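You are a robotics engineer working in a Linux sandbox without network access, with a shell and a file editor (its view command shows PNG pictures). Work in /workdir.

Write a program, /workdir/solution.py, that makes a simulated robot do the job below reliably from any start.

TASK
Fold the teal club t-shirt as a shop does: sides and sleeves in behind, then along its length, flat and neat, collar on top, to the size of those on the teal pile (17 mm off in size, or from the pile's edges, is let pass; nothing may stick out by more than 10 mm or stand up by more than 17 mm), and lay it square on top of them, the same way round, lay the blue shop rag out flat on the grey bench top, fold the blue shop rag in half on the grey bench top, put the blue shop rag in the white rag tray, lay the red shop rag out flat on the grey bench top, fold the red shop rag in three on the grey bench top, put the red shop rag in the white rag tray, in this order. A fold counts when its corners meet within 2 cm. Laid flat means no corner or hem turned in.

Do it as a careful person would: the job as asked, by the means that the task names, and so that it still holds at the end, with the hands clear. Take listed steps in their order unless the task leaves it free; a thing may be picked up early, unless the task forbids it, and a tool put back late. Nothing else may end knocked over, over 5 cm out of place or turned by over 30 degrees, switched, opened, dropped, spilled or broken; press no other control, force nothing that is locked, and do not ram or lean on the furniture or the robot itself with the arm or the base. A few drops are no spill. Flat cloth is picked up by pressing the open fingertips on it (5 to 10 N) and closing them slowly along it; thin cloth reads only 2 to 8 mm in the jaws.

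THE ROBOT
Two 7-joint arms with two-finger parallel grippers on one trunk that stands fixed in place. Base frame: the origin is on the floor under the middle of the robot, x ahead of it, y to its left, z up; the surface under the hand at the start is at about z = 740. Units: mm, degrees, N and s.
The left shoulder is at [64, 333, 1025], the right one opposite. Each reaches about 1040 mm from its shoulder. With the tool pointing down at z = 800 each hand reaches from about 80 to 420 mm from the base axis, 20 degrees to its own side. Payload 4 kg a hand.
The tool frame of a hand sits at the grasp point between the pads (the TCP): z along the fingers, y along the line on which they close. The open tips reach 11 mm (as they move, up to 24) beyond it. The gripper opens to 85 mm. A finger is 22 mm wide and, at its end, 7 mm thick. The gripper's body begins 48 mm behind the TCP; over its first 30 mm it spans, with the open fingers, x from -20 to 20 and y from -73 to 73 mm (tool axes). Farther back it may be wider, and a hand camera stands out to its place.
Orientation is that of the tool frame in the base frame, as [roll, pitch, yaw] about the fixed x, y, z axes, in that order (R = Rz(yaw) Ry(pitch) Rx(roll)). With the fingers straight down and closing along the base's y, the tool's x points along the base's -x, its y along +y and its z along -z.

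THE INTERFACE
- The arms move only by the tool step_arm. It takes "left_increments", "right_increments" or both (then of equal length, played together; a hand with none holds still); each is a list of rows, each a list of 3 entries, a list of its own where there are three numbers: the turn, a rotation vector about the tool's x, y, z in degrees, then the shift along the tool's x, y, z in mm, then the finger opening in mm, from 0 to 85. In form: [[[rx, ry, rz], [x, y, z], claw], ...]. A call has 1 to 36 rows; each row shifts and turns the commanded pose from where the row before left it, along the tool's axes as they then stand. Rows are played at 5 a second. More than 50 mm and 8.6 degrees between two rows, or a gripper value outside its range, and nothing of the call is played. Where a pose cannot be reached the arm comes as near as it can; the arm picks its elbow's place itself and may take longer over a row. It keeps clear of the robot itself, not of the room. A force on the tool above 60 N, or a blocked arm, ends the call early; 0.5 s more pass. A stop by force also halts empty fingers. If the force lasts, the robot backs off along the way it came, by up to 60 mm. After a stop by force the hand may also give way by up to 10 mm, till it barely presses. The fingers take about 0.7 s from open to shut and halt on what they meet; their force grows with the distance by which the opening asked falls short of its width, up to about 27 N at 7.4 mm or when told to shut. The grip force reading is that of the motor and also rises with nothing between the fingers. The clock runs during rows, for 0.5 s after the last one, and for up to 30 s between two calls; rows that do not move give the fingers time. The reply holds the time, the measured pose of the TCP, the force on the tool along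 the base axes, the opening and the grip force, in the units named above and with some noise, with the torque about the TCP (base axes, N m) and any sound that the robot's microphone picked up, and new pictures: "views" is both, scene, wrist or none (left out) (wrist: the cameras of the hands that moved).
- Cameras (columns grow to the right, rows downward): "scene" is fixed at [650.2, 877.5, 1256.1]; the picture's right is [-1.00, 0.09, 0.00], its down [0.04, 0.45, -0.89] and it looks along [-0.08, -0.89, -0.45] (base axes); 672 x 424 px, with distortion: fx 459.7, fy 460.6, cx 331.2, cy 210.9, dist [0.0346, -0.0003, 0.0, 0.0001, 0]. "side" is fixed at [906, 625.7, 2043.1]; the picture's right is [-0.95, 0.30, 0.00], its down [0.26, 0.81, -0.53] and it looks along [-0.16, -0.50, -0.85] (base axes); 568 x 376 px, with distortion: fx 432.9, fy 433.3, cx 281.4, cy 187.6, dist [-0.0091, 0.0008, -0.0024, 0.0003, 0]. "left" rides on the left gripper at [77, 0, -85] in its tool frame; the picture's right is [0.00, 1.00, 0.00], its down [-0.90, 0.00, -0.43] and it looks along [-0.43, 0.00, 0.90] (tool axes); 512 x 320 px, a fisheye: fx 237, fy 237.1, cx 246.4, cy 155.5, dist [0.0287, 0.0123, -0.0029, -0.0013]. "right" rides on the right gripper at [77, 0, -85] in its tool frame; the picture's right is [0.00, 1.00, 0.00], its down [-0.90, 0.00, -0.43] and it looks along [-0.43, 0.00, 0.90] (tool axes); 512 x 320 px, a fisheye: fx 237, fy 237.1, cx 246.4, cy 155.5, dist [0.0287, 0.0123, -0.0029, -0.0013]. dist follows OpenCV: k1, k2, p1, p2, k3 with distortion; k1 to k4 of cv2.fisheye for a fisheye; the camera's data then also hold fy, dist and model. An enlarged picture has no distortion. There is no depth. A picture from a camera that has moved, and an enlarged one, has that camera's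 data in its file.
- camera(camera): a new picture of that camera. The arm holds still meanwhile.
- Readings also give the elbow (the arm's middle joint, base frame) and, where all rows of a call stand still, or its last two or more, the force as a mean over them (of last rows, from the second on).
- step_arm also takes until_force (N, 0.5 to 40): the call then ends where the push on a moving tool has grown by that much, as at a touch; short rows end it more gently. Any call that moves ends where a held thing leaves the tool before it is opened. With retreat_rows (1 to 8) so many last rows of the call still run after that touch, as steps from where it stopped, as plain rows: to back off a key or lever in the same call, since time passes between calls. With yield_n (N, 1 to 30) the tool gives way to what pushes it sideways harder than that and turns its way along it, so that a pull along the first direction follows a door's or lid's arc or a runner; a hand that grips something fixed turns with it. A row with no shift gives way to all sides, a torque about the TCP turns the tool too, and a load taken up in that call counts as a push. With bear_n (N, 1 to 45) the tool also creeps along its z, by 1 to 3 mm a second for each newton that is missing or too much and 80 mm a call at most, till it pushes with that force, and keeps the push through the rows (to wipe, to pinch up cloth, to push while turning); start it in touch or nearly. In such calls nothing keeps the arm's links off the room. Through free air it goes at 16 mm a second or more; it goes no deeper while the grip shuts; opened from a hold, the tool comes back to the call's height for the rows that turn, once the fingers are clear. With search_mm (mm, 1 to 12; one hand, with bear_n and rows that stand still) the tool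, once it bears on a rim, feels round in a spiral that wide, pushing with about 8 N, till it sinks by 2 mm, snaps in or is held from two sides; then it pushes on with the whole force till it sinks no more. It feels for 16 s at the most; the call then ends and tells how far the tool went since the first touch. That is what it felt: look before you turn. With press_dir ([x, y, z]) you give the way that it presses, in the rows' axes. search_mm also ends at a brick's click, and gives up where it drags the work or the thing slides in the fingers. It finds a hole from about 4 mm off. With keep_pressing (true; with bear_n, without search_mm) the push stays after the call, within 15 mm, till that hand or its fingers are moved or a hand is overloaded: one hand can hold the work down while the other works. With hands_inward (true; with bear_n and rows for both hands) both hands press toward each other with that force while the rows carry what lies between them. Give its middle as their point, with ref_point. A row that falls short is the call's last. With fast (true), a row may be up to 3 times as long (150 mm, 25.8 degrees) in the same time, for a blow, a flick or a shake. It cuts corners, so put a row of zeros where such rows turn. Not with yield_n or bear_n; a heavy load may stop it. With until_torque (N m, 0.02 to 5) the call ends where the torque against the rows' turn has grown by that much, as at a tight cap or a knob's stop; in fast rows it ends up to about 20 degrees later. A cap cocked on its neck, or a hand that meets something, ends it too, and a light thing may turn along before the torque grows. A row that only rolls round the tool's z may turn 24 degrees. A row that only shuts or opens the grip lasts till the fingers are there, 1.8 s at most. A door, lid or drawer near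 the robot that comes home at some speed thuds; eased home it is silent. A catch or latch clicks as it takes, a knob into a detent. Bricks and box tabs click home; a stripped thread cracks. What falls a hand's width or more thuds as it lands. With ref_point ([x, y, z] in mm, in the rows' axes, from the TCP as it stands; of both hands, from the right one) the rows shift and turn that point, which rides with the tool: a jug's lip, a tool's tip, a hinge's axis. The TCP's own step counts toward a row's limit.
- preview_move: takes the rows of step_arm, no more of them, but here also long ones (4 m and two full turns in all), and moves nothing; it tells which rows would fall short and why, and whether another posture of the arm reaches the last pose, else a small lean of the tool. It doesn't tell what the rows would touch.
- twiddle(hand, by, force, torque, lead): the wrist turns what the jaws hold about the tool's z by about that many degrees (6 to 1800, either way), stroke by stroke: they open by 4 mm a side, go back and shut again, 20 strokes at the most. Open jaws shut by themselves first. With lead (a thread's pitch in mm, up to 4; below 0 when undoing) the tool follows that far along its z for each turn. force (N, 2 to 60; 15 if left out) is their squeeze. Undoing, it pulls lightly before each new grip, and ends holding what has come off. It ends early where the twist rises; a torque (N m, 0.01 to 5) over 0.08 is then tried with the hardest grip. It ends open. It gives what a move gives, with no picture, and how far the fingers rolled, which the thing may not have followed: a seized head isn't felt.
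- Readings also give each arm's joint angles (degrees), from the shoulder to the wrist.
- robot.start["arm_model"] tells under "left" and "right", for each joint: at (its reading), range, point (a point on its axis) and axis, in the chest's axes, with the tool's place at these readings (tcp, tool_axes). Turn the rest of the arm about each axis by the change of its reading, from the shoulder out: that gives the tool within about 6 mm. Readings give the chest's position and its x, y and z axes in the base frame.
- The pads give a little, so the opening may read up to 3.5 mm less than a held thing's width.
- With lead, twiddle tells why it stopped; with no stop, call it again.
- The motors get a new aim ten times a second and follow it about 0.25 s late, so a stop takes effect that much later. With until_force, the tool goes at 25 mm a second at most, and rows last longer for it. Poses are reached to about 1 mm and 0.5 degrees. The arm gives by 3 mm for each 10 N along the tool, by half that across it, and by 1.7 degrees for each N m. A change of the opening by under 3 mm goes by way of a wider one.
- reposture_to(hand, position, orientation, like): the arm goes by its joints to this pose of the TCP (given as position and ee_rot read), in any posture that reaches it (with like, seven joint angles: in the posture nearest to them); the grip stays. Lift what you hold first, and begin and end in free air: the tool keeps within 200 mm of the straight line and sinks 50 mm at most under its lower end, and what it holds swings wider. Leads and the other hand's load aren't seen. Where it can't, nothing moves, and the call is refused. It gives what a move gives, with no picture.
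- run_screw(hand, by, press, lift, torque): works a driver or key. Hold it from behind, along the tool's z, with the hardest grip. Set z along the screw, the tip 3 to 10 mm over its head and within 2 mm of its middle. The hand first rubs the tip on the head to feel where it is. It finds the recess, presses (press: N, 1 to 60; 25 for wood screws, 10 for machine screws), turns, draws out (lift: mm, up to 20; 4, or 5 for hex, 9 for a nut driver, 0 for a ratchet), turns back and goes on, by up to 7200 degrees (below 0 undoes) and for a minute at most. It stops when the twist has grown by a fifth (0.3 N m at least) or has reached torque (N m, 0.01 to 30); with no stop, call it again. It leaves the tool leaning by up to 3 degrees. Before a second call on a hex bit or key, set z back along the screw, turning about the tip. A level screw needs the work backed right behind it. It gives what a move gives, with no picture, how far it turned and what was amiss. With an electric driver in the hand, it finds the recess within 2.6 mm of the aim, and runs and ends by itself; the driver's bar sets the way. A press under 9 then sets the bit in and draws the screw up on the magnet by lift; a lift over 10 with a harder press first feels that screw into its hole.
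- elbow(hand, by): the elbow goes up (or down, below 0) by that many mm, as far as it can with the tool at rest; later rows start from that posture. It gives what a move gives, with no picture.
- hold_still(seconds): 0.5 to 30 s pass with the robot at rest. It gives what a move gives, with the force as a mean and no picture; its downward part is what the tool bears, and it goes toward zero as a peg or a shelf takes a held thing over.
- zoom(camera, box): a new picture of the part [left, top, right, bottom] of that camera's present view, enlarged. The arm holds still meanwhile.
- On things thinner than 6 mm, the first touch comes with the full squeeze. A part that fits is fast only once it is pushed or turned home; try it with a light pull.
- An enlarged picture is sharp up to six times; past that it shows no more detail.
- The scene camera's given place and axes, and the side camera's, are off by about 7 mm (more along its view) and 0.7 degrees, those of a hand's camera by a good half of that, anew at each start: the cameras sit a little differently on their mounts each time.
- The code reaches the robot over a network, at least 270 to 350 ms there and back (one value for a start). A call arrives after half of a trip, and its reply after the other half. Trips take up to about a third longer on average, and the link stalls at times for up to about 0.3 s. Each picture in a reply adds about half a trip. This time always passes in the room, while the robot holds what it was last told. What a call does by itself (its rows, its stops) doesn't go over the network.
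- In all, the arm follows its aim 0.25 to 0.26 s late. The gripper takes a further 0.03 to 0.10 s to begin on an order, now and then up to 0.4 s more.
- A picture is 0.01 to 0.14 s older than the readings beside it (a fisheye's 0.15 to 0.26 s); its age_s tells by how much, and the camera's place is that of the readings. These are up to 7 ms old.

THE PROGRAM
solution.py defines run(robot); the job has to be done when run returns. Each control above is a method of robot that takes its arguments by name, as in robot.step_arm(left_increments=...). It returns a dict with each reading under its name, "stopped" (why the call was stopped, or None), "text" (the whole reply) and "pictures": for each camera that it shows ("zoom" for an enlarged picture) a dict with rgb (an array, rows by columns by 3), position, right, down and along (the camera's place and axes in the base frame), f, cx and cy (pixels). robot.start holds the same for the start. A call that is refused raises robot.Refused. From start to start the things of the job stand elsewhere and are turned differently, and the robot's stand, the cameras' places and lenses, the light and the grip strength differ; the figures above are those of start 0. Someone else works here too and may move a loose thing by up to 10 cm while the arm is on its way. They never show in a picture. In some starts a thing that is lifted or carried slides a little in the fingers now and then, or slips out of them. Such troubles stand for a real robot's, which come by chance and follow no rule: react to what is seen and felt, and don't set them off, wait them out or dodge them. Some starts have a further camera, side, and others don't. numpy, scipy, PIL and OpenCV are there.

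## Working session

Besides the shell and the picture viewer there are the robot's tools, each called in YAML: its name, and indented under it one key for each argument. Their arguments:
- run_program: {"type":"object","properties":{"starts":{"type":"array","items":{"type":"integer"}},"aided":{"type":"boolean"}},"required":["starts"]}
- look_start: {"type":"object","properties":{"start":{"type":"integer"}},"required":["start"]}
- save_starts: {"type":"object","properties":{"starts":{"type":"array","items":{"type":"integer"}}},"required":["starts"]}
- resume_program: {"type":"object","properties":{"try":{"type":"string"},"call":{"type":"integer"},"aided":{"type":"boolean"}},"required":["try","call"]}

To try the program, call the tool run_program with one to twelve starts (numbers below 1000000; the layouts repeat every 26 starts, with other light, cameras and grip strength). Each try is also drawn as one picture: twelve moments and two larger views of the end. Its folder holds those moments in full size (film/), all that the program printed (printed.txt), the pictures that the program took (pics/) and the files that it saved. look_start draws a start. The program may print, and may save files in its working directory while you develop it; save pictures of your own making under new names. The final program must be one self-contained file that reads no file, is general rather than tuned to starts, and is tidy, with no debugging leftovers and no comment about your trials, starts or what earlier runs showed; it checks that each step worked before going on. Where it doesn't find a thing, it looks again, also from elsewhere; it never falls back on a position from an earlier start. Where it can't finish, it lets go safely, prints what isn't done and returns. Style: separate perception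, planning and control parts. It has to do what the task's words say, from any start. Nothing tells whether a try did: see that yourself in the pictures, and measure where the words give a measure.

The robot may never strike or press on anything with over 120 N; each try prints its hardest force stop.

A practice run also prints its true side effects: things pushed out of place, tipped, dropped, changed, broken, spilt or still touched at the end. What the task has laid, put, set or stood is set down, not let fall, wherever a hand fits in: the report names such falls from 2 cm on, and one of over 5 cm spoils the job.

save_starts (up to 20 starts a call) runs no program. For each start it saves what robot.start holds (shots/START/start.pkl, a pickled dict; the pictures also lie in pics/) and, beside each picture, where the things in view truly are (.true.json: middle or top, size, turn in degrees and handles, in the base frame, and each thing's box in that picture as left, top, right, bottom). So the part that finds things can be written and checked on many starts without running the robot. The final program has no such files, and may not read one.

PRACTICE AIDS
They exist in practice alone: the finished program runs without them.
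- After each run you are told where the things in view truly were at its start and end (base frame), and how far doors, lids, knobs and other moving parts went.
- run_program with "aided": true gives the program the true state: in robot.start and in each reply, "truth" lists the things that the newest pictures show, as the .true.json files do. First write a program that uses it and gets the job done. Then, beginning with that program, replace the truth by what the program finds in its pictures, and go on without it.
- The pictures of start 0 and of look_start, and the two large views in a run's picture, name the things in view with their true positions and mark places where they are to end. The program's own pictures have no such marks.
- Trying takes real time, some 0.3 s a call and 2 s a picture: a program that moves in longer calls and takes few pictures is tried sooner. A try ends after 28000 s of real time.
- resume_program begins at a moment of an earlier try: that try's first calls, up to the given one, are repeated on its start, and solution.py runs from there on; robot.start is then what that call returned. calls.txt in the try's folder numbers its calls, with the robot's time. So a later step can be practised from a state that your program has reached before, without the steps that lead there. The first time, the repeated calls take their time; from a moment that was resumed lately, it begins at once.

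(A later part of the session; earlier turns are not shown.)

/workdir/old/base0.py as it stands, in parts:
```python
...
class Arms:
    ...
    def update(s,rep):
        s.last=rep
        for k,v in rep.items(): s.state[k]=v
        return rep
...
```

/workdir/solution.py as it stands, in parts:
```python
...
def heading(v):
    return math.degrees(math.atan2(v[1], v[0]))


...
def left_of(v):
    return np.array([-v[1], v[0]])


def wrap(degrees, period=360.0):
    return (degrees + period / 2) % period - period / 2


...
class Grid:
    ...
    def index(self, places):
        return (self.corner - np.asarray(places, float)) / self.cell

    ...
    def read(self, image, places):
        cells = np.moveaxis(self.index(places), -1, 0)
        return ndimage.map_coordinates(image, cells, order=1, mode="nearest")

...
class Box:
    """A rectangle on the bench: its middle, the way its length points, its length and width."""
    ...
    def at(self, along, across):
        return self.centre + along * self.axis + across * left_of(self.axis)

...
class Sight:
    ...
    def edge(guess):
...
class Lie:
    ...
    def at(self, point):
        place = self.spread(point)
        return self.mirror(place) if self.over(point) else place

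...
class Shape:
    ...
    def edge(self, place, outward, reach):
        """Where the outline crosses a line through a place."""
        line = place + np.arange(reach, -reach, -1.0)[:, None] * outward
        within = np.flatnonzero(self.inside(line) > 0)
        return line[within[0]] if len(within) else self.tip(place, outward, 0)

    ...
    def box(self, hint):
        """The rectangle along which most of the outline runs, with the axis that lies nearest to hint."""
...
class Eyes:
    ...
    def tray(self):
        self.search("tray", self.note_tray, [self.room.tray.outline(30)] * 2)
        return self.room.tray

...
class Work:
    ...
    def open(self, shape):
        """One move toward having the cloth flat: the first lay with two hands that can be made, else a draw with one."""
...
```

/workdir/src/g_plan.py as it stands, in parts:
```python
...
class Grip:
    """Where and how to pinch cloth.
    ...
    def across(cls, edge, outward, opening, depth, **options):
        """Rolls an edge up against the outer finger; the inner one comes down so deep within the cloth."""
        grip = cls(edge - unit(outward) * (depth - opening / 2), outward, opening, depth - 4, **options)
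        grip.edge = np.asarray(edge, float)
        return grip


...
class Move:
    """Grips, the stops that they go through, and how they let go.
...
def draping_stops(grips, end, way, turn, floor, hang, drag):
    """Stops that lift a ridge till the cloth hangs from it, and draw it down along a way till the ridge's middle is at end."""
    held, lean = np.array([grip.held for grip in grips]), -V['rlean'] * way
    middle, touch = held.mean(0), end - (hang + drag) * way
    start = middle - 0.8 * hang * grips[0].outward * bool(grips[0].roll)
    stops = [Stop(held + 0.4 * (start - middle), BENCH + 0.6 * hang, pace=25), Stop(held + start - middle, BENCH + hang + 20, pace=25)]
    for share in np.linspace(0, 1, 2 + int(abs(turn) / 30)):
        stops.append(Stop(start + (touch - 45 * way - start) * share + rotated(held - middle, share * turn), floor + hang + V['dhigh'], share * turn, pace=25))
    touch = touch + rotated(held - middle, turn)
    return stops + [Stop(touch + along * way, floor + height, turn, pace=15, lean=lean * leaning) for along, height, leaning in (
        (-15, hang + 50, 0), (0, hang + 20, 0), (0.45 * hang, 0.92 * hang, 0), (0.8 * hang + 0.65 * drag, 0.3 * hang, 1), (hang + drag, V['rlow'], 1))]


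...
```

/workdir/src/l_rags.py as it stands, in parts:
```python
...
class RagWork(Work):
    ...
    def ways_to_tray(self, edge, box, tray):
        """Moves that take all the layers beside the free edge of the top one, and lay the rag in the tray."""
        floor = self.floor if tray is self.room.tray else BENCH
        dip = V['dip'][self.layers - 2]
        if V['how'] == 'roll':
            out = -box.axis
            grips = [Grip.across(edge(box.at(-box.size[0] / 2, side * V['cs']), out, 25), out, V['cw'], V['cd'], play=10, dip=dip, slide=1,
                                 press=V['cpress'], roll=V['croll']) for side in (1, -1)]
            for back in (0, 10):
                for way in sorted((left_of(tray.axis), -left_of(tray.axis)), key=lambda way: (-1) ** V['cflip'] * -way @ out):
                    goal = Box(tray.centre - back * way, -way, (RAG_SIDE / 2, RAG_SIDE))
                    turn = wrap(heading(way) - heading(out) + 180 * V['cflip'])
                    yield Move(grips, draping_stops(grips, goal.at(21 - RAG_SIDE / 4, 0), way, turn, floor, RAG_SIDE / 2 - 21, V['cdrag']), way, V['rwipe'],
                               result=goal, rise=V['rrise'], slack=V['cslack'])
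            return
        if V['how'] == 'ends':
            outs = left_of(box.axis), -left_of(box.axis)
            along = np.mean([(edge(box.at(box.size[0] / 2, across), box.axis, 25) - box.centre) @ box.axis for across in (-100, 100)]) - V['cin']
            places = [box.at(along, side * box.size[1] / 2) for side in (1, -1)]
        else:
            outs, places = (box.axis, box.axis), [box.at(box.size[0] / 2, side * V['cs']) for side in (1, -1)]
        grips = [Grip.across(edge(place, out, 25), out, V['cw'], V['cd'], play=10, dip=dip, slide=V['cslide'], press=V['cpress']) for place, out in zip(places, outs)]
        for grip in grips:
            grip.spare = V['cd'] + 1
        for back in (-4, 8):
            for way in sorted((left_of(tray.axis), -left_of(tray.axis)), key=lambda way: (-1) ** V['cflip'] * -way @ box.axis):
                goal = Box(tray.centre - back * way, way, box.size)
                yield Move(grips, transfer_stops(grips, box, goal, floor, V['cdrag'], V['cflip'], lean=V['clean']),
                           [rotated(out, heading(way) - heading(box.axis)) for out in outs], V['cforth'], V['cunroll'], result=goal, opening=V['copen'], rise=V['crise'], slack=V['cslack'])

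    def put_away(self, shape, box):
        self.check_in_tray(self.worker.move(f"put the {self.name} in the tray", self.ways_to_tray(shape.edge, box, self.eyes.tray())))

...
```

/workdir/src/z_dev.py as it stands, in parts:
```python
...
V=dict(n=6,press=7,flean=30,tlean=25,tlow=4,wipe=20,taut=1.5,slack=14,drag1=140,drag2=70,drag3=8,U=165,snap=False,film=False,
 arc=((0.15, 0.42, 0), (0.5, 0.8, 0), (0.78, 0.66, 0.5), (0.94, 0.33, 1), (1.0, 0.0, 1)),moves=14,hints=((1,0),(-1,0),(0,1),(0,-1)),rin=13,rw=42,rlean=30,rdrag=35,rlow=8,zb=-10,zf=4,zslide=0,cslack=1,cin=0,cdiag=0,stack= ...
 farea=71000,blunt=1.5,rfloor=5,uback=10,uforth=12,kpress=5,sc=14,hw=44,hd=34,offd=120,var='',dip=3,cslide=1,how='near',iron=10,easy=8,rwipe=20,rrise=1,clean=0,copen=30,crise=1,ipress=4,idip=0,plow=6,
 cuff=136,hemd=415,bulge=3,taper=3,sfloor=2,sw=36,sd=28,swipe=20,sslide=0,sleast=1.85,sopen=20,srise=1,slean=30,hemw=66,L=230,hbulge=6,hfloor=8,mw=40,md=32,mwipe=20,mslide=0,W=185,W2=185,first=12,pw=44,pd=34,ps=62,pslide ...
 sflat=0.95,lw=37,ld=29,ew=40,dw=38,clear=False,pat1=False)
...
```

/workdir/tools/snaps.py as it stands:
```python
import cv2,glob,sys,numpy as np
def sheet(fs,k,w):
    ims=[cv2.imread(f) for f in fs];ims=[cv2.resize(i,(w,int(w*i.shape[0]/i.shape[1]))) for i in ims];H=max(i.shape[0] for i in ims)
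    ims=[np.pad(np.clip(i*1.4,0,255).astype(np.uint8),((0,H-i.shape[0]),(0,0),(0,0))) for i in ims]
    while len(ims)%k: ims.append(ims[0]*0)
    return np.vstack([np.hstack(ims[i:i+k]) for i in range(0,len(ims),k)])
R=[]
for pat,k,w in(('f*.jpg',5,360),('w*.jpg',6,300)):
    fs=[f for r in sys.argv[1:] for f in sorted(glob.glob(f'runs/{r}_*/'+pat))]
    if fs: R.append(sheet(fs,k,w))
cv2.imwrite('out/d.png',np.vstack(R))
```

```bash
cd /workdir; cat src/k_job.py src/z_dev.py; cat exp/e23.py exp/e24.py; cat tools/b.sh tools/ex.sh
```

```text
def farthest_tips(shape, place, count=4):
    """The outline's tips that lie farthest from a place, well apart from each other."""
    tips = []
    for point in shape.rim[np.argsort(-np.linalg.norm(shape.rim - place, axis=1))]:
        if len(tips) < count and all(length(point - tip) > 70 for tip in tips):
            tips.append(point)
    return tips


def two_ends(shape):
    first = farthest_tips(shape, shape.centre, 1)[0]
    second = farthest_tips(shape, first, 1)[0]
    return farthest_tips(shape, second, 1)[0], second


def third_tip(shape, a, b):
    """The point of the outline that lies farthest from the line through two others."""
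    return shape.rim[np.abs((shape.rim - a) @ left_of(unit(b - a))).argmax()]


def tip_grip(shape, tip, opening=44, **options):
    return Grip.across(tip, shape.outward(tip), opening, opening - 9, play=45, **options)


def top_grips(room, spot):
    """Grips that take the top layer of a cloth, away from its edges."""
    return [Grip(spot, direction(angle), 46, 23, play=45, floor=room.floor_at(spot)) for angle in (0, 90)]


def is_free(shape, lie, point):
    """Whether a point of the pattern's outline shows where it should, clear of the other layer."""
    return lie.clearance(point) > 12 and abs(shape.inside(lie.at(point))) < 28


def as_planned(place, outward, reach):
    """Stands in for Shape.edge where a move is only thought through."""
    return place


def shoulder(across):
    half = np.array(SHIRT_HALF[3:6], float)
    return np.array([np.interp(abs(across), half[:, 1], half[:, 0]), across])


def side_folds(edge, lie, side, crease, outward):
    """The ways to fold one side of the shirt, with its sleeve, in over the line through crease."""
    grips = [Grip.across(edge(lie.spread((down, side * across)), outward, 50), outward, V['sw'], V['sd'], play=25, fuss=fuss)
             for down, across, fuss in ((V['cuff'], 231, 18), (V['hemd'], 157, 60))]
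    goals = [grip.edge - 2 * ((grip.edge - crease) @ outward + more) * outward for grip, more in zip(grips, (V['bulge'], V['bulge'] + V['taper']))]
    return (Move(grips, fold_stops(grips, goals, BENCH + V['sfloor'], lean), -outward, V['swipe'], opening=V['sopen'], rise=V['srise']) for lean in (V['slean'], 12))


def hem_folds(edge, strip):
    """The ways to fold the hem of the strip, whose axis points to the collar, up toward the collar."""
    crease = strip.at(strip.size[0] / 2 - V['L'], 0)
    grips = [Grip.across(edge(strip.at(-strip.size[0] / 2, across), -strip.axis, 30), -strip.axis, V['mw'], V['md'], play=25, slide=V['mslide'])
             for across in (V['hemw'], -V['hemw'])]
    goals = [grip.edge + 2 * ((crease - grip.edge) @ strip.axis - V['hbulge']) * strip.axis for grip in grips]
    return (Move(grips, fold_stops(grips, goals, BENCH + V['hfloor'], lean), strip.axis, V['mwipe']) for lean in (30, 12, 0))


def fold_grips(edge, packet):
    """Grips on the fold that the packet's axis points to."""
    return [Grip.across(edge(packet.at(packet.size[0] / 2, across), packet.axis, 25), packet.axis, V['pw'], V['pd'], play=20, slide=V['pslide'], dip=V['pdip'])
            for across in (V['ps'], -V['ps'])]


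def pile_transfers(edge, packet, pile):
    """The ways to lift the packet by its fold and lay it on the pile, turned over."""
    grips, goal = fold_grips(edge, packet), Box(pile.at(V['pback'], 0), -pile.axis, packet.size)
    for lean in sorted({V['tlean'], V['tlean'] / 2, 0}, reverse=True):
        yield Move(grips, transfer_stops(grips, packet, goal, PILE_TOP + V['pfloor'], 8, True, lean), goal.axis, V['pwipe'], result=goal, opening=30)


class ShirtWork(Work):
    """Lays the shirt flat, face down; folds it; and turns it over onto the pile."""

    HOME = np.array([500.0, 30.0])
    HANG, BEARINGS = 520.0, (90, 270, 75, 105, 255, 285)
    DETOUR = 500.0
    PATS = ((-92, -62), (-92, 62), (-62, 62), (-62, -62), (0, -40), (0, 0), (0, 40), (60, 60), (60, 0), (60, -60))

    def __init__(self, worker, until):
        super().__init__(worker, "teal", until)
        self.lies, self.limit = [], math.inf

    def clear_pile(self):
        """Takes any rag that lies on the pile or against it out of the way."""
        for cloth in ("blue", "red"):
            for _ in range(4):
                shape = self.room.cloths.get(cloth)
                if not shape or self.room.pile.distance(shape.rim).min() < 45:
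                    self.attempt(self.move_aside, cloth)

    def move_aside(self, cloth):
        shape = self.eyes.look(cloth)
        grips = [tip_grip(shape, tip) for tip in farthest_tips(shape, self.room.pile.centre) if self.room.pile.distance(tip) > 45]
        if self.room.pile.distance(shape.rim).min() < 45:
            expected, _ = self.worker.draw_out(cloth, shape, grips + top_grips(self.room, shape.middle), 330,
                                               np.array([800.0, self.room.left - 200]), range(0, 360, 30))
            self.eyes.look(cloth, expected)

    def effort(self, lie):
        """What it would cost the arms to fold the shirt from where it lies flat, and to put it away."""
        down, half, total = direction(lie.angle), V['W'] / 2, 0.0
        folds = [side_folds(as_planned, lie, side, lie.at((0, side * half)), side * left_of(down)) for side in (1, -1)]
        for moves in folds + [hem_folds(as_planned, Box(lie.at((SHIRT_LENGTH / 2, 0)), -down, (SHIRT_LENGTH, 2 * half)))]:
            total += self.worker.cost(moves)
            if total == math.inf:
                return total
        packet = Box(lie.at((V['L'] / 2, 0)), down, (V['L'], 2 * half))
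        return total + min(self.worker.cost(pile_transfers(as_planned, packet, self.room.pile)), self.DETOUR)

    def good_lies(self):
        """The lies of the flat shirt from which all of the folding can be done; the easiest first."""
        def bother(places, bearing):
            middles, hems = (places + direction(bearing) * SHIRT_LENGTH * share for share in (0.5, 1))
            return 0.3 * np.linalg.norm(middles - self.HOME, axis=1) + np.maximum(hems[:, 0] - 780, 0)

        found, footprint = [], cover_points((SHIRT - (5, 0)) * (1, 1.06))
        for bearings in V['bearings']:
            for origin, angle, cost in itertools.islice(self.room.placings("teal", footprint, bearings, bother), V['nlies']):
                lie = Lie(SHIRT, *origin, angle)
                found.append((cost + self.effort(lie), lie))
            if angle > 45 and sum(cost < self.DETOUR for cost, _ in found) >= 2:
                break
        hook('lies', *['%.0f:%d,%d,%d' % (cost, *lie.origin, lie.angle) for cost, lie in found])
        found.sort(key=lambda entry: entry[0])
        self.limit = found[0][0] + 130
        return [lie for cost, lie in found if cost < self.limit]

    def look(self):
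        """The shirt's shape on the bench; if it is not there, it is first taken off the pile."""
        try:
            return super().look()
        except Lost:
            self.taking_up(self.look_at_pile(), self.room.pile.at(80, -62))()
            return super().look()

    def flatten(self):
        self.clear_pile()
        self.lies, tries = self.lies or self.good_lies(), 0
        while not self.late(self.GRACE):
            shape = self.look()
            flat, creased = shape.shirt_lies
            hook('fit', shape, creased if creased.score > flat.score + 0.035 else flat, flat, creased)
            hook('gaps', shape.inside(flat.spread(SHIRT[[2, 5, 6, 9, 10, 13, 14, 17]])))
            if flat.score > 0.93 and not shape.printed:
                tries += 1 + 5 * self.late()
                if flat.score > 0.95 - 0.005 * max(tries - 2, 0):
                    if self.effort(flat) < self.limit + 60 * tries:
                        return shape, flat
                    self.lies.sort(key=lambda good: length(good.origin - flat.origin) < 50 and abs(wrap(good.angle - flat.angle)) < 15)
            self.attempt(self.open, shape)
        raise Trouble("the t-shirt does not come to lie flat")

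    def square_lays(self, shape, lie):
        """The ways to lay the shirt out by its shoulders or by the corners of its hem."""
        shoulders, hems = [shoulder(V['U']), shoulder(-V['U'])], [SHIRT[9], SHIRT[10]]
        for kind, pair, ahead in (("shoulders", shoulders, -1), ("hem", hems, 1)):
            if all(is_free(shape, lie, p) for p in pair) and lie.over(pair[0]) == lie.over(pair[1]):
                face_up = shape.printed == (lie.over(pair[0]) == lie.over((150, 0)))
                ways = [lie.way(p, (ahead, (0.45 if ahead < 0 else 1) * np.sign(p[1]))) for p in pair]
                edges = [(shape.edge if ahead < 0 else shape.tip)(lie.at(p), way, 35) for p, way in zip(pair, ways)]
                line, bearing = pair[0][0] - 20 * ahead, 90 - 90 * ahead
                yield kind, dict(grips=[Grip.across(edge, way, V['lw'], V['ld']) for edge, way in zip(edges, ways)],
                                 footprint=(SHIRT * (1, 1.08) - (line, 0)) * ahead,
                                 wanted=bearing + (self.lies[0].angle if self.lies else 0),
                                 lead=lie.way(pair[0], (ahead, 0)) * (-1 if face_up else 1), span=2 * pair[0][1] - 20,
                                 targets=[(good.at((line, 0)), good.angle + bearing) for good in self.lies])

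    def lays(self, shape):
        """The ways to lay the shirt out with two hands, as kinds and arguments of lay_out; the best first."""
        kinds, (flat, creased) = self.kinds, shape.shirt_lies
        lie = creased if creased.score > flat.score + 0.035 else flat
        misled = shape.area < 100000 and len(kinds) > 1 and set(kinds[-2:]) <= {"shoulders", "hem"}
        if lie.score > 0.84 and not misled:
            square = sorted(self.square_lays(shape, lie), key=lambda entry: kinds[-1:] == [entry[0]])
            yield from (entry for entry in square if kinds[-2:] != [entry[0]] * 2)
            yield from ((kind, dict(lay, targets=None)) for kind, lay in square if kinds[-2:] != [kind] * 2)
        ends, drawn = two_ends(shape), kinds[-1:] == ["draw"]
        third = third_tip(shape, *ends)
        if drawn and (length(ends[0] - ends[1]) > 465 or kinds[-2:] == ["draw"] * 2):
            yield "ends", dict(grips=[tip_grip(shape, tip, V['ew']) for tip in ends], most=580,
                               footprint=np.array([(0.0, 265), (0, -265), (-300, -150), (-300, 150)]))
        if not drawn and shape.area > 60000 and kinds[-2:] != ["third"] * 2:
            for end in sorted(ends, key=lambda end: -length(end - third)):
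                yield "third", dict(grips=[tip_grip(shape, tip, V['ew']) for tip in (third, end)], most=560,
                                    footprint=np.array([(0.0, 230), (0, -230), (-390, -160), (-390, 160)]))

    def draw_grips(self, shape):
        """Grips for drawing the shirt out: its tips, and now and then a place farther in, which frees what is caught."""
        drawn = self.kinds[-1:] == ["draw"]
        tips = farthest_tips(shape, self.held if drawn else shape.centre)
        inward = tips[0] + 90 * unit(shape.middle - tips[0])
        if not drawn and shape.area > 60000:
            tips.insert(0, third_tip(shape, *two_ends(shape)))
        stuck = self.kinds.count("draw") % 3 == 2 and len(self.kinds) > 4 and shape.inside(inward) > 20
        return top_grips(self.room, inward) * bool(stuck) + [tip_grip(shape, tip, V['dw'], least=0.6) for tip in tips]

    def fold(self, shape, lie):
        """Folds the flat shirt; gives its shape and its box, whose axis points away from the collar."""
        worker, out = self.worker, left_of(direction(lie.angle))
        worker.move("fold the first side", side_folds(shape.edge, lie, 1, lie.at((0, V['W'] / 2)), out))
        shape = self.eyes.look("teal")
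        crease = np.array([shape.edge(lie.at((down, V['W'] / 2 - 10)), out, 50) for down in np.linspace(70, 400, 12)])
        hook('crease', (crease - lie.origin) @ out)
        down = rotated(unit(crease[6:10].mean(0) - crease[:4].mean(0)), math.degrees(V['taper'] / 280))
        moved = shape.refit(SHIRT, [*lie.origin, lie.angle, heading(out), V['W'] / 2])
        hook('fit', shape, moved, lie, moved)
        if moved.score > 0.92 and abs(wrap(moved.angle - lie.angle)) < 15:
            hook('moved', (moved.origin - lie.origin) @ out, moved.angle - lie.angle)
            lie = moved
        worker.move("fold the second side", side_folds(shape.edge, lie, -1, crease[:5].mean(0) - left_of(down) * V['W2'], -left_of(down)))
        shape = self.eyes.look("teal", z=BENCH + 6)
        strip = shape.box(-down)
        hook('box', strip, strip.overhang(shape.rim))
        self.require(170 < strip.size[1] < 200 and strip.overhang(shape.rim)[1] < 16 and strip.size[0] > 400,
                     "the t-shirt's sides are not folded neatly", self.taking_up(shape, strip.at(strip.size[0] / 2 - 130, 0)))
        strip = strip.reaching(shape.rim)
        worker.move("fold the hem up", hem_folds(shape.edge, strip))
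        return self.look_at_packet(Box(strip.at((strip.size[0] - V['L']) / 2, 0), -strip.axis, (V['L'], V['W'])))

    def look_at_packet(self, expected):
        """The packet's shape and its box, whose axis points to its fold."""
        shape = self.eyes.look("teal", expected.outline(), z=BENCH + 10)
        box = shape.box(-expected.axis).reaching(shape.rim)
        hook('box', box, box.overhang(shape.rim))
        self.require(207 < box.size[0] < 238 and 173 < box.size[1] < 202 and box.overhang(shape.rim).max() < 14,
                     "the t-shirt is not folded neatly to size", self.taking_up(shape, box.at(30, 0)))
        return shape, Box(box.centre, -box.axis, box.size)

    def turns(self, shape, packet):
        """Moves that put the packet down elsewhere on the bench; first those to where it can go on the pile from."""
        grips, pile = fold_grips(shape.edge, packet), self.room.pile

        def bother(places, bearing):
            return (0.4 * np.linalg.norm(places - self.HOME, axis=1) + abs(wrap(bearing - heading(pile.axis)))
                    + 3 * max(abs(wrap(bearing - heading(packet.axis))) - 90, 0))

        footprint = cover_points(Box((0, 0), (1, 0), packet.size + 60).outline())
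        goals = [Box(place, direction(bearing), packet.size) for place, bearing, _ in
                 itertools.islice(self.room.placings("teal", footprint, range(0, 360, 15), bother), 8)]
        handy = (goal for goal in goals if self.worker.cost(pile_transfers(as_planned, goal, pile)) < math.inf)
        for goal in itertools.chain(handy, goals):
            yield Move(grips, transfer_stops(grips, packet, goal, BENCH + 4, 8), goal.axis, 20, result=goal, opening=30)

    def put_away(self, shape, packet):
        pile = self.eyes.pile()
        for _ in range(3):
            if self.worker.cost(pile_transfers(shape.edge, packet, pile)) < math.inf:
                break
            shape, packet = self.look_at_packet(self.worker.move("turn the t-shirt", self.turns(shape, packet)))
        self.worker.move("put the t-shirt on the pile", pile_transfers(shape.edge, packet, pile))
        self.worker.pat([pile.at(*spot) for spot in self.PATS], PILE_TOP + 3)
        shape = self.look_at_pile()
        self.require(shape.printed and (pile.overhang(shape.rim) < V['pover']).all(),
                     "the t-shirt does not lie square on the pile", self.taking_up(shape, pile.at(80, -62)))
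        del self.room.cloths["teal"]

    def look_at_pile(self):
        pile = self.room.pile
        shape = self.eyes.look("teal", pile.outline(10), z=PILE_TOP + 12, with_pile=True)
        local = pile.local(shape.rim)
        hook('box', Box(pile.at(*(local.max(0) + local.min(0)) / 2), pile.axis, np.ptp(local, axis=0)), local.min(0), local.max(0), pile.centre, heading(pile.axis), pile.size)
        return shape


import pickle,traceback,os
np.set_printoptions(precision=1,suppress=True,linewidth=170)
V=dict(n=6,press=7,flean=30,tlean=25,tlow=4,wipe=20,taut=1.5,slack=14,drag1=140,drag2=70,drag3=8,U=165,snap=False,film=False,
 arc=((0.15, 0.42, 0), (0.5, 0.8, 0), (0.78, 0.66, 0.5), (0.94, 0.33, 1), (1.0, 0.0, 1)),moves=14,hints=((1,0),(-1,0),(0,1),(0,-1)),rin=13,rw=42,rlean=30,rdrag=35,rlow=8,zb=-10,zf=4,zslide=0,cslack=1,cin=0,cdiag=0,stack=0,cdrag=0,coff=0,cw=36,cd=24,cs=85,back=8,cforth=2,cunroll=True,
 farea=71000,blunt=1.5,rfloor=5,uback=10,uforth=12,kpress=5,sc=14,hw=44,hd=34,offd=120,var='',dip=3,cslide=1,how='near',iron=10,easy=8,rwipe=20,rrise=1,clean=0,copen=30,crise=1,ipress=4,idip=0,plow=6,
 cuff=136,hemd=415,bulge=3,taper=3,sfloor=2,sw=36,sd=28,swipe=20,sslide=0,sleast=1.85,sopen=20,srise=1,slean=30,hemw=66,L=230,hbulge=6,hfloor=8,mw=40,md=32,mwipe=20,mslide=0,W=185,W2=185,first=12,pw=44,pd=34,ps=62,pslide=0,pdip=0,pback=8,pfloor=6,pwipe=30,
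 sflat=0.95,lw=37,ld=29,ew=40,dw=38,clear=False,pat1=False)
V.update(sfloor=8,swipe=22,srise=4,W=180,W2=189,taper=6,L=223,pback=-3,pover=(19,18),bearings=((-15,0,15),(-45,-30),(30,45),(-90,-75,-60),(60,75,90),range(135,226,15)),nlies=3,
 rwipe=16,rrise=4,zf=6,zb=-14,how='ends',cin=25,cw=44,cd=34,dip=(2.0,3.0),cpress=12,rpress=8,dhigh=62,croll=34,cslack=8,lslack=2,cflip=0,cunroll=False,top=(136,85),cdrag=14,cforth=22,copen=20,crise=1,cs=105)
NAMES=dict(teal='teal club t-shirt',blue='blue shop rag',red='red shop rag')
LOG=open('log.txt','w');D=dict(n=0,k=0)
def log(*a): print(*a,file=LOG,flush=True)
class Spy:
    def __init__(s,r): s.r=r;s.start=r.start;s.Refused=r.Refused;s.n=0;s.t=0;s.truth={}
    def __getattr__(s,name):
        def f(**k):
            t=time.time();rep=getattr(s.r,name)(**k);s.n+=1;s.t=rep.get('t') or s.t
            for th in rep.get('truth') or []: s.truth[th['name']+('_top' if 'top' in th else '')]=th
            hs=[h for h in HANDS if h+'_increments' in k or k.get('hand')==h]
            odd=[l[:150] for l in rep['text'].split('\n') if ':' not in l[:24] and 'allow a turn' not in l and name not in('camera','zoom')]
            log('  #%d'%s.n,name,len(k.get(hs[0]+'_increments',[])) if hs else k.get('camera'),{a:b for a,b in k.items() if a in('bear_n','until_force','fast')} or '','t',rep.get('t') or '',*['%s %s F%s w%s q%s'%(h[0],np.round(rep[h+'_position']).astype(int),np.array(rep[h+'_force']),rep[h+'_width'],np.round(rep[h+'_joint angles'][:3]).astype(int)) for h in hs if h+'_position' in rep],*odd)
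            return rep
        return f
def shown(s):
    c=s.colours;g=c[...,0]-(c[...,1]+c[...,2])/3+4.9
    return np.ascontiguousarray((np.clip(np.exp(np.stack([g+c[...,2],g,g+c[...,1]],-1))-3,0,255)*(s.merit>0)[...,None]).astype(np.uint8))
DG=Grid((200,-450),(900,650),1.25)
def poly(P,col=(0,255,255),closed=True): cv2.polylines(D['im'],[(DG.index(np.array(P))[:,::-1]*8).astype(np.int32)],closed,col,1,cv2.LINE_AA,3)
def text(t,row=0): cv2.putText(D['im'],t,(8,60+26*row),0,0.8,(255,255,255),2)
def save(): cv2.imwrite('o%02d.jpg'%D['n'],D['im'],[cv2.IMWRITE_JPEG_QUALITY,92])
def SCENE(J):
    if 'scene' not in D: D['scene']=J.body.robot.camera(camera='scene')['pictures']['scene']
    return D['scene']
def survey(J,key=None):
    f='/workdir/out/survey_%s.pkl'%key
    if key and os.path.exists(f):
        d=pickle.load(open(f,'rb'));E=J.eyes;E.mounts,E.colours=d['m'],d['c'];E.sample=E.view('left',d['p']);R=J.room;R.left,R.right=d['lr'];R.pile,R.tray=Box(*d['pile']),Box(*d['tray']);return
    J.eyes.survey();R=J.room
    if key: pickle.dump(dict(m=J.eyes.mounts,c=J.eyes.colours,p=J.body.picture('left'),lr=(R.left,R.right),pile=(R.pile.centre,R.pile.axis,R.pile.size),tray=(R.tray.centre,R.tray.axis,R.tray.size)),open(f,'wb'))
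def hook(kind,*a):
    J=D['J'];R=D['R']
    if kind=='look':
        cloth,shape,views=a;D['n']+=1;D['im']=shown(Sight(DG,shape.sight.z,views));t=R.truth.get(NAMES[cloth])
        log('LOOK',D['n'],cloth,'t',R.t,'area %.0f'%shape.area,'views',len(views),*([t['own_corners'],t.get('neck'),'open',t['lies_open'],'top',t['top_z']] if t else []))
        if cloth=='teal' and shape.sight.z>780: log('PILE',[v for k,v in R.truth.items() if 'folded' in k])
        if t: text('top %d open %.2f'%(t['top_z']-740,t['lies_open']),1)
        for b in (J.room.pile,J.room.tray): poly(b.outline(),(200,200,200))
        s=shape.sight;pickle.dump(dict(cloth=cloth,corner=s.grid.corner,z=s.z,colours=cv2.imencode('.jpg',shown(s),[cv2.IMWRITE_JPEG_QUALITY,96])[1],mask=np.packbits(shape.mask),shape=s.grid.shape,truth=t),open('s%02d.pkl'%D['n'],'wb'))
        save()
    elif kind=='fit':
        shape,lie,flat,creased=a;log('FIT flat %.3f creased %.3f'%(flat.score,creased.score),shape.printed)
        text('%.2f %.2f'%(flat.score,creased.score))
        if lie.score>0.8:
            P=lie.spread(lie.pattern);poly(P)
            if lie.creased: poly(lie.mirror(P),(255,0,255))
        save()
    elif kind=='corners':
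        for c in a[0].corners():
            poly([c.tip+c.ways[0]*c.runs[0],c.tip,c.tip+c.ways[1]*c.runs[1]],closed=False)
        log('CORNERS',*['%s %.0f %s'%(c.tip.round(),c.flaw,np.round(c.runs)) for c in a[0].corners()]);save()
    elif kind=='box':
        log('BOX',a[0].centre,'%.1f'%heading(a[0].axis),a[0].size,*a[1:]);poly(a[0].outline());text('%d x %d'%tuple(a[0].size));save()
    elif kind=='plan':
        name,grips,holds,stops=a
        log('PLAN',name,'#%d'%R.n,*['%s %s %s -> %s %s'%(h.hand[0],h.grip.edge.round(),h.pinch[3:].round(),stops[-1].places[h.index].round(),h.pose(stops[-1])[3:].round()) for h in holds]);text(name,2)
        P=np.array([(*h.grip.edge,740) for h in holds]+[(*stops[-1].places[h.index],740) for h in holds]);D['focus']=np.vstack([P+(50,0,0),P-(50,0,0),P+(0,0,140)])
        for h in holds:
            t=h.pinch[:3]+tool_axes(h.pinch)@fingertips(h.grip.opening);c=direction(h.pinch[3]+90);col=(0,255,0) if h.hand=='left' else (0,120,255)
            for sg in(1,-1): poly(Box(t[:2]+sg*c*(h.grip.opening/2+3.5),c,(7,22)).outline(),col)
            poly([s.places[h.index] for s in stops[-3:]],col,False)
        save()
    elif callable(V.get(kind)): V[kind](*a)
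    elif kind=='strip': pass
    elif kind in('hover','pinched','laid','released','film'):
        if kind in('pinched','laid'): D.setdefault('w',[]).append([J.body.width(h.hand) for h in a[0]]);log(kind.upper(),*D['w'][-1])
        if V['film'] and kind!='hover':
            P=D['focus'];c=SCENE(J);q=(P-c['position'])@np.array([c['right'],c['down'],c['along']]).T;px=q[:,:2]/q[:,2:]*c['f']+(c['cx'],c['cy'])
            lo,hi=np.clip(px.min(0),0,(600,380)),np.clip(px.max(0),30,(671,423));im=J.body.robot.zoom(camera='scene',box=[int(v) for v in(*lo,*hi)])['pictures']['zoom']['rgb'][...,::-1]
            im=cv2.resize(im,(480,int(480*im.shape[0]/im.shape[1])),interpolation=cv2.INTER_AREA);cv2.putText(im,'%d %s'%(D['n'],kind),(2,30),0,0.5,(0,255,255));D['f']=D.get('f',0)+1;cv2.imwrite('f%02d.jpg'%D['f'],im)
        if V['snap'] and kind!='hover':
            P=J.body.tip('left') if kind!='released' else D['P'];D['P']=P;c=SCENE(J);q=(P+(0,0,8)-c['position'])@np.array([c['right'],c['down'],c['along']]).T;m=q[:2]/q[2]*c['f']+(c['cx'],c['cy'])
            im=J.body.robot.zoom(camera='scene',box=[int(v) for v in(*(m-36),*(m+36))])['pictures']['zoom']['rgb'][...,::-1];im=np.clip(cv2.resize(im,(300,300),interpolation=cv2.INTER_AREA)*1.2,0,255).astype(np.uint8)
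            D['k']+=1;cv2.putText(im,'%d %s'%(D['n'],kind),(2,14),0,0.5,(0,255,255));cv2.imwrite('w%02d.jpg'%D['k'],im)
    else: log(kind.upper(),*a)
def closeup(place,label,half=45,z=BENCH+3):
    J=D['J'];hand='left' if place[1]>0 else 'right';arm=J.body.arms[hand];yaw=J.body.pose(hand)[3]
    pose=arm.posed((*place,z+75),yaw);pose[:2]-=(tool_axes(pose)@(45,0,0))[:2]
    if length(J.body.pose(hand)[:3]-pose[:3])<130: J.body.go({hand:[pose]},openings={hand:85})
    else: J.body.travel({hand:pose},{hand:85})
    g=Grid.around([place],half,half/150);v=J.eyes.closer(hand,J.eyes.sample.from_pose(J.body.pose(hand)),Box(place,(1,0),(2*half,2*half)).outline(),z)
    im=np.clip(v.top(g,z)[0][...,::-1]*1.3,0,255).astype(np.uint8).copy();cv2.putText(im,label,(2,30),0,0.5,(0,255,255));D['k']+=1;cv2.imwrite('w%02d.jpg'%D['k'],im)
def run(robot):
    D['start']=STARTS.get(tuple(int(v) for v in robot.start['pictures'].get('scene',{'position':[0,0]})['position'][:2]))
    D['R']=Spy(robot);log('KEYS',list(robot.start),os.getcwd(),time.time())
    if 'arm_model' not in robot.start or 'left_position' not in robot.start:
        r=robot.hold_still(seconds=0.5);D['R'].start={'chest position':[0.1,-0.1,1024.8],**robot.start,**r,'arm_model':MODEL};D['t0']=r['t']
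    D['J']=Worker(D['R'])
    try: main(D['J'],D['start'])
    except Exception: log(traceback.format_exc());print(traceback.format_exc()[-200:])
TV=[dict(how='ends',cw=44,cd=34,cforth=22,clean=0,crise=1),dict(how='edge',cw=50,cd=40,cforth=28,clean=25,crise=2,cdrag=10),dict(how='ends',cw=56,cd=44,cforth=32,clean=0,crise=1)]
def main(J,start):
    J.eyes.survey();R=D['R']
    k=[0,1,2,3,5,7,8,9,11,14,15,19].index(start) if start is not None else 0
    try:
        ShirtWork(J,0).clear_pile();sh=J.eyes.look('teal')
        J.draw_out('teal',sh,[tip_grip(sh,t) for t in farthest_tips(sh,sh.centre)],400,np.array([900.,30.]),(90,270));J.eyes.look('teal',np.array([[750,-200],[950,200],[750,200.]]))
    except Trouble as e: log('TROUBLE',e);J.fingers.put_down()
    END=1000;base=dict(V);cnt={2:k,3:k//3}
    class Late(Exception): pass
    class W(RagWork):
        bench=False
        def pick(s):
            cnt[s.layers]+=1;V.update(base);V.update(TV[cnt[s.layers]%3]);return cnt[s.layers]%3
        def open(s,sh):
            if R.t>END-40: raise Late
            return super().open(sh)
        def fold(s,sh):
            if R.t>END: raise Late
            s.v=s.pick();V['zb']=(-12,-17)[k%2];log('VAR F%d.%d'%(s.layers,k%2*(s.layers==3)));return super().fold(sh)
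        def put_away(s,shape,box):
            if not s.bench: log('VAR T%d.%d.tray'%(s.layers,s.v));return super().put_away(shape,box)
            for i in range(3):
                if R.t>END+20: raise Late
                log('VAR T%d.%d.%d'%(s.layers,s.v,i));goal=J.move('put the red rag down',(m for p,b,_ in itertools.islice(J.room.placings('red',cover_points(Box((0,0),(1,0),(230,370)).outline()),[heading(box.axis)+15*(-1)**i],lambda P,b:0.3*np.linalg.norm(P-s.HOME,axis=1)),5) for m in itertools.islice(s.ways_to_tray(shape.edge,box,Box(p,direction(b+90),TRAY_SIZE)),1)))
                shape=J.eyes.look(s.cloth,goal.outline(),z=BENCH+5);box=shape.box(goal.axis);hook('box',box,box.overhang(shape.rim),shape.inside(box.outline()))
                if not s.is_neat(shape,box,4): break
                s.v=s.pick()
            raise Untidy('again',lambda: s.unfold(shape,box))
    try:
        b=W(J,'blue',2,520);log('DONE',b.do(),R.t);r=W(J,'red',3,END,b);log('DONE',r.do(),R.t)
        if R.t<END-200:
            sh=J.eyes.look('red',z=754);r.attempt(r.take_out,sh,sh.box(r.goal.axis));e=r.expected
            r=W(J,'red',2+k%2,END);r.bench=True;r.expected=e;r.do()
    except Late: pass
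def main(J,start):
    J.eyes.survey();R=D['R'];b=RagWork(J,'blue',2,1400)
    for w in (ShirtWork(J,850),b,RagWork(J,'red',3,1900,b)): log('VAR',w.cloth);log('DONE',w.do(),R.t)
#!/bin/bash
cd /workdir; cat src/[a-y]_*.py src/dev_starts.py src/z_dev.py exp/$1.py > solution.py
#!/bin/bash
cd /workdir; A=""; for r in "$@"; do grep -h "PINCHED\|LAID\|AGAIN" runs/${r}_*/log.txt | tr '\n' ' '; echo; s=$(ls -d runs/${r}_* | sed 's/.*start//'); for f in runs/${r}_*/s*.pkl; do n=$(basename $f .pkl | tr -d s | sed 's/^0//'); [ $n -gt 1 ] && A="$A $r:$s:$n"; done; done
python3 tools/t_rc.py 1.5 $A; rm -f out/d.png; python3 tools/snaps.py "$@" 2>/dev/null
python3 - <<'F'
import cv2,numpy as np
I=[i for i in(cv2.imread('out/c.png'),cv2.imread('out/d.png')) if i is not None];W=max(a.shape[1] for a in I)
cv2.imwrite('out/c.png',np.vstack([np.pad(x,((0,2),(0,W-x.shape[1]),(0,0))) for x in I]))
F
```

```bash
cd /workdir; python3 - <<'F'
import re
p='src/g_plan.py';s=open(p).read()
s=s.replace("start = middle - 0.8 * hang * grips[0].outward * bool(grips[0].roll)","start = middle - 0.8 * hang * grips[0].outward")
open(p,'w').write(s)
p='src/l_rags.py';s=open(p).read()
a=s.index("        if V['how'] == 'roll':");b=s.index("    def put_away(self, shape, box):")
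s=s[:a]+'''        sign = 1 if self.layers == 3 else -1
        out, hang = sign * box.axis, box.size[0] - V['cd'][self.layers - 2] - 2
        grips = [Grip.across(edge(box.at(sign * box.size[0] / 2, side * V['cs']), out, 25), out, V['cw'], V['cd'][self.layers - 2], play=10, dip=dip, slide=1,
                             press=V['cpress'], roll=V['croll']) for side in (1, -1)]
        for back in V['cback']:
            for way in sorted((left_of(tray.axis), -left_of(tray.axis)), key=lambda way: (-1) ** V['cflip'] * -way @ out):
                goal = Box(tray.centre - back * way, sign * way, box.size)
                end = goal.centre + (hang - box.size[0] / 2 + V['cshort']) * way
                turn = wrap(heading(way) - heading(out) + 180 * V['cflip'])
                yield Move(grips, draping_stops(grips, end, way, turn, floor, hang, V['cdrag']), way, V['cwipe'],
                           result=goal, rise=V['rrise'], slack=V['cslack'])

'''+s[b:]
open(p,'w').write(s)
p='src/z_dev.py';s=open(p).read()
s=s.replace("NAMES=dict(","V.update(cw=48,cd=(19,19),cs=122,croll=0,cpress=8,dip=(1.5,2),cslack=3,cdrag=20,cback=(0,8,14),cshort=11,cwipe=16)\nNAMES=dict(")
open(p,'w').write(s)
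F
cat > exp/spec.txt <<'F'
dict(n=2,reps=3,snap=2,tray=1)
dict(n=3,reps=3,snap=3,fsnap=1)
F
echo 0 > exp/count; tools/b.sh e26; python3 -c "import ast;ast.parse(open('solution.py').read())"
```

```text
(no output)
```

resume_program:
  try: "026_start8"
  call: 72
  aided: true

```text
start 8: the program ran to its end; ended at 302 s after 40 calls; force stops 0; side effects: none; picture: runs/050_start8/film.png
truly, at the start (base frame, mm): teal club t-shirt middle [430.0, 137.0, 772.0], its own corners (two of the hem, then the upper outer ends) [[428.0, 216.0, 741.0], [434.0, 144.0, 741.0], [330.0, 91.0, 741.0], [509.0, 189.0, 741.0]], the middle of its top edge [405.0, 54.0, 745.0], 21% lying open; blue shop rag middle [636.0, 497.0, 765.0], its own corners [[679.0, 426.0, 741.0], [665.0, 538.0, 741.0], [529.0, 528.0, 786.0], [575.0, 391.0, 750.0]], 27% lying open; grey bench top top [610.0, 90.0, 740.0], turned -90.0 degrees; white rag tray top [328.0, -214.0, 744.0], turned 87.0 degrees; red shop rag middle [587.0, -344.0, 761.0], its own corners [[575.0, -344.0, 741.0], [520.0, -306.0, 761.0], [517.0, -348.0, 768.0], [706.0, -402.0, 752.0]], 22% lying open; white rag tray middle [328.0, -214.0, 754.0], turned 87.0 degrees
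truly, at the end (base frame, mm): teal club t-shirt middle [817.0, 67.0, 754.0], its own corners (two of the hem, then the upper outer ends) [[801.0, 102.0, 748.0], [759.0, -142.0, 742.0], [823.0, -85.0, 757.0], [853.0, 268.0, 741.0]], the middle of its top edge [896.0, 40.0, 742.0], 40% lying open; blue shop rag middle [319.0, -210.0, 746.0], its own corners [[265.0, -64.0, 745.0], [264.0, -72.0, 747.0], [249.0, -347.0, 750.0], [249.0, -342.0, 745.0]], 52% lying open; grey bench top top [610.0, 90.0, 740.0], turned -90.0 degrees; white rag tray top [329.0, -214.0, 744.0], turned 87.0 degrees; red shop rag middle [587.0, -344.0, 761.0], its own corners [[575.0, -344.0, 741.0], [520.0, -306.0, 761.0], [517.0, -348.0, 768.0], [706.0, -402.0, 752.0]], 22% lying open; white rag tray middle [329.0, -214.0, 754.0], turned 87.0 degrees; folded club t-shirt middle [465.0, 477.0, 771.0], turned -90.0 degrees; folded club t-shirt middle [476.0, 479.0, 750.0], turned -93.0 degrees
{'n': 2, 'reps': 3, 'snap': 2, 'tray': 1}
fold [ 1. 17.] [138.  276.7] 219.4
T 0 [4.1 3.6] [137.1 275.2] off [ 1.3 -1. ] h 11.0 246.0 [[3.1, 3.3], [2.6, 2.7]]
T 1 [4.  4.1] [139.  275.9] off [-0.8  1.5] h 13.0 272.2 [[3.7, 3.0], [2.8, 2.8]]
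T 2 [8.1 5. ] [136.8 279.2] off [-1.2 -1.3] h 16.0 300.5 [[4.0, 2.6], [2.6, 2.6]]
```

resume_program:
  try: "026_start8"
  call: 72
  aided: true

```text
start 8: the program ran to its end; ended at 233 s after 22 calls; force stops 0; side effects: none; picture: runs/051_start8/film.png
truly, at the start (base frame, mm): teal club t-shirt middle [430.0, 137.0, 772.0], its own corners (two of the hem, then the upper outer ends) [[428.0, 216.0, 741.0], [434.0, 144.0, 741.0], [330.0, 91.0, 741.0], [509.0, 189.0, 741.0]], the middle of its top edge [405.0, 54.0, 745.0], 21% lying open; blue shop rag middle [636.0, 497.0, 765.0], its own corners [[679.0, 426.0, 741.0], [665.0, 538.0, 741.0], [529.0, 528.0, 786.0], [575.0, 391.0, 750.0]], 27% lying open; grey bench top top [610.0, 90.0, 740.0], turned -90.0 degrees; white rag tray top [328.0, -214.0, 744.0], turned 87.0 degrees; red shop rag middle [587.0, -344.0, 761.0], its own corners [[575.0, -344.0, 741.0], [520.0, -306.0, 761.0], [517.0, -348.0, 768.0], [706.0, -402.0, 752.0]], 22% lying open; white rag tray middle [328.0, -214.0, 754.0], turned 87.0 degrees
truly, at the end (base frame, mm): teal club t-shirt middle [817.0, 67.0, 754.0], its own corners (two of the hem, then the upper outer ends) [[801.0, 102.0, 748.0], [759.0, -142.0, 742.0], [823.0, -85.0, 757.0], [853.0, 268.0, 741.0]], the middle of its top edge [896.0, 40.0, 742.0], 40% lying open; blue shop rag middle [587.0, 142.0, 742.0], its own corners [[603.0, 283.0, 741.0], [533.0, 272.0, 746.0], [569.0, 1.0, 745.0], [641.0, 10.0, 742.0]], 39% lying open; grey bench top top [610.0, 90.0, 740.0], turned -90.0 degrees; white rag tray top [328.0, -214.0, 744.0], turned 87.0 degrees; red shop rag middle [587.0, -344.0, 761.0], its own corners [[575.0,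 -344.0, 741.0], [520.0, -306.0, 761.0], [517.0, -348.0, 768.0], [706.0, -402.0, 752.0]], 22% lying open; folded club t-shirt middle [465.0, 477.0, 771.0], turned -90.0 degrees; folded club t-shirt middle [476.0, 479.0, 750.0], turned -93.0 degrees; white rag tray middle [328.0, -214.0, 754.0], turned 87.0 degrees
{'n': 3, 'reps': 3, 'snap': 3, 'fsnap': 1}
fold [11.1  6.6 12.4 10.3] [ 99.3 277.2] 214.3
TROUBLE the fingers are empty
```

```bash
cd /workdir; tools/ex.sh 050 051
```

```text
PINCHED 6.3 2.4 LAID 2.6 2.4 PINCHED 3.1 3.3 LAID 2.6 2.7 PINCHED 3.7 3.0 LAID 2.8 2.8 PINCHED 4.0 2.6 LAID 2.6 2.6 
PINCHED 3.2 2.8 LAID 2.8 2.1 AGAIN [('right', 1.8), ('left', 0.0)] PINCHED 1.3 2.7 
```

View /workdir/out/c.png

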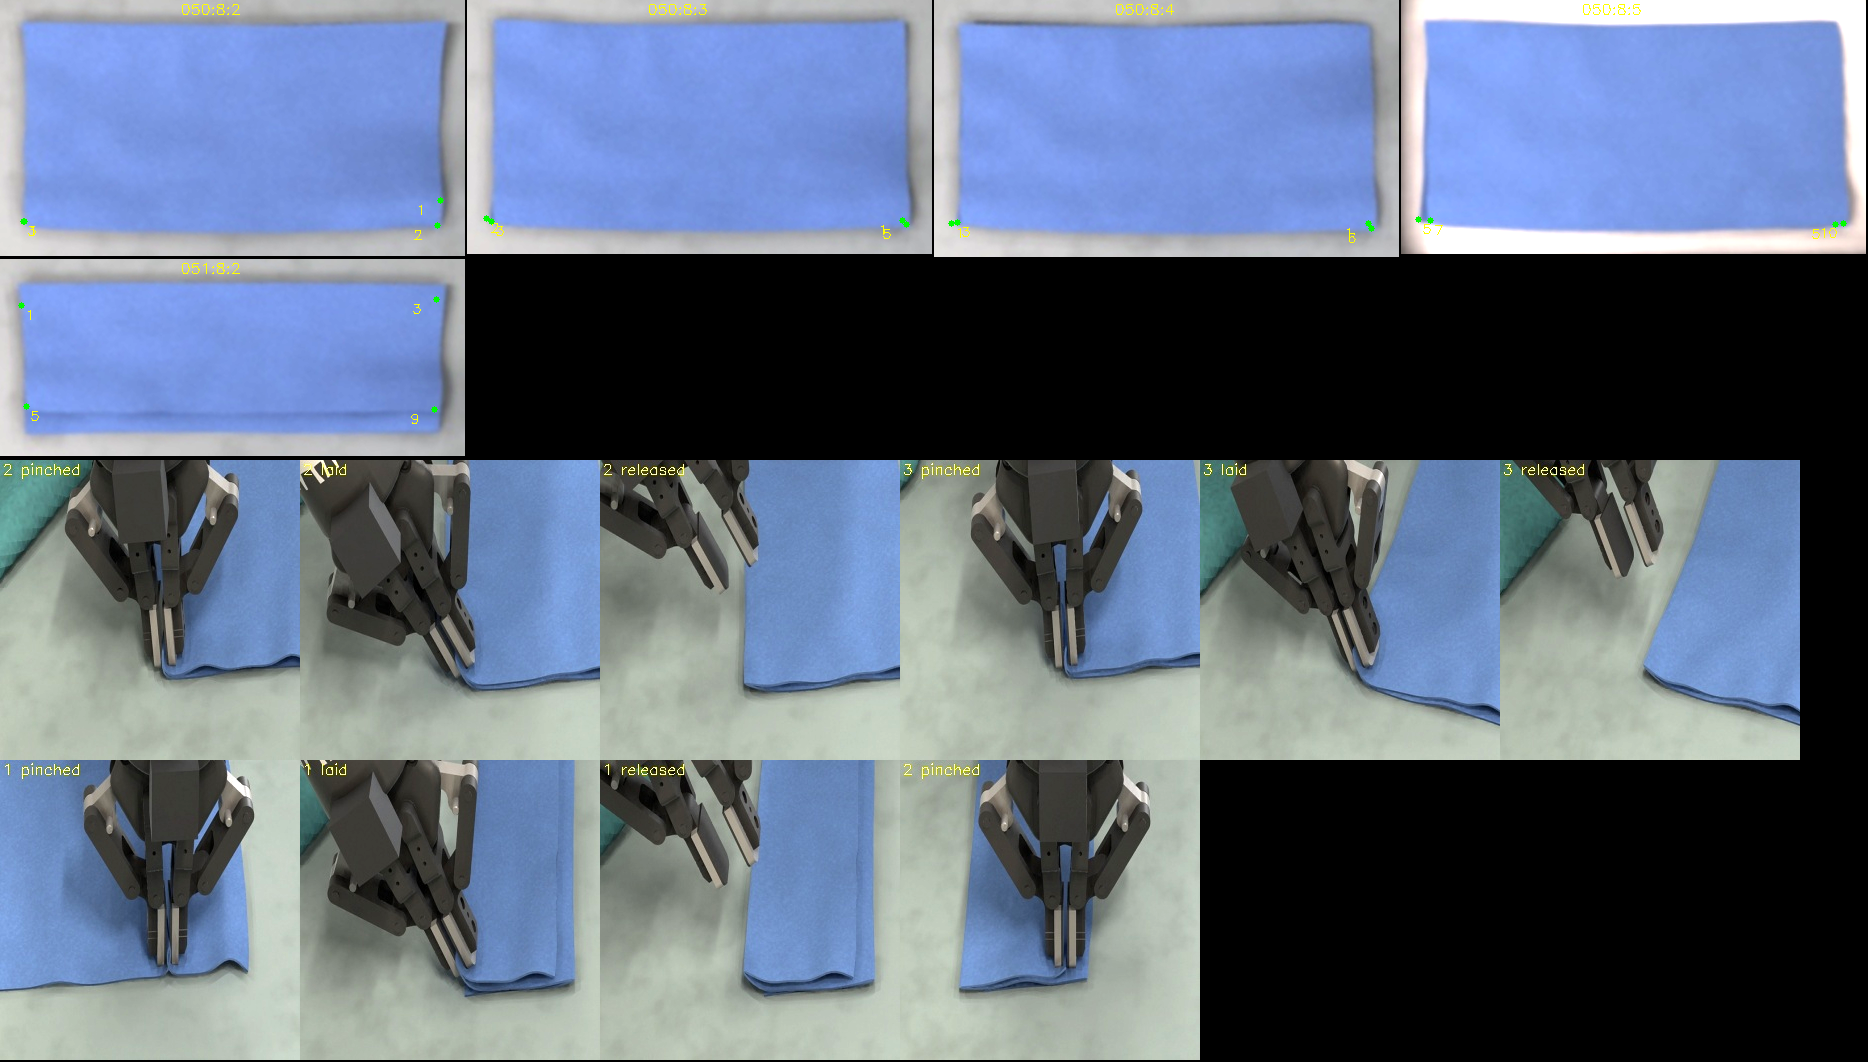

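```bash
cd /workdir; python3 - <<'F'
p='src/l_rags.py';s=open(p).read()
s=s.replace("""        out, hang = sign * box.axis, box.size[0] - V['cd'][self.layers - 2] - 2
""","""        depth = V['cd'] if self.layers == 2 else max(box.size[0] - V['zd'], V['cd'])
        out, hang = sign * box.axis, box.size[0] - depth - 2
""").replace("V['cw'], V['cd'][self.layers - 2], play","depth + V['cw'][self.layers - 2], depth, play")
s=s.replace("(hang - box.size[0] / 2 + V['cshort'])","(hang - box.size[0] / 2 + V['cshort'][self.layers - 2])").replace("way, V['cwipe'],","way, V['cwipe'][self.layers - 2],")
open(p,'w').write(s)
p='src/z_dev.py';s=open(p).read()
s=s.replace("V.update(cw=48,cd=(19,19),cs=122,croll=0,cpress=8,dip=(1.5,2),cslack=3,cdrag=20,cback=(0,8,14),cshort=11,cwipe=16)","V.update(cw=(29,14),cd=19,zd=65,cs=122,croll=0,cpress=8,dip=(1.5,3),cslack=3,cdrag=20,cback=(0,8,14),cshort=(11,11),cwipe=(16,26))")
open(p,'w').write(s)
F
cat > exp/spec.txt <<'F'
dict(n=3,reps=3,snap=3,fsnap=0)
dict(n=3,reps=3,snap=3,fsnap=1,zb=-4,dip=(1.5,4))
F
echo 0 > exp/count; tools/b.sh e26; python3 -c "import ast;ast.parse(open('solution.py').read())"
```

```text
(no output)
```

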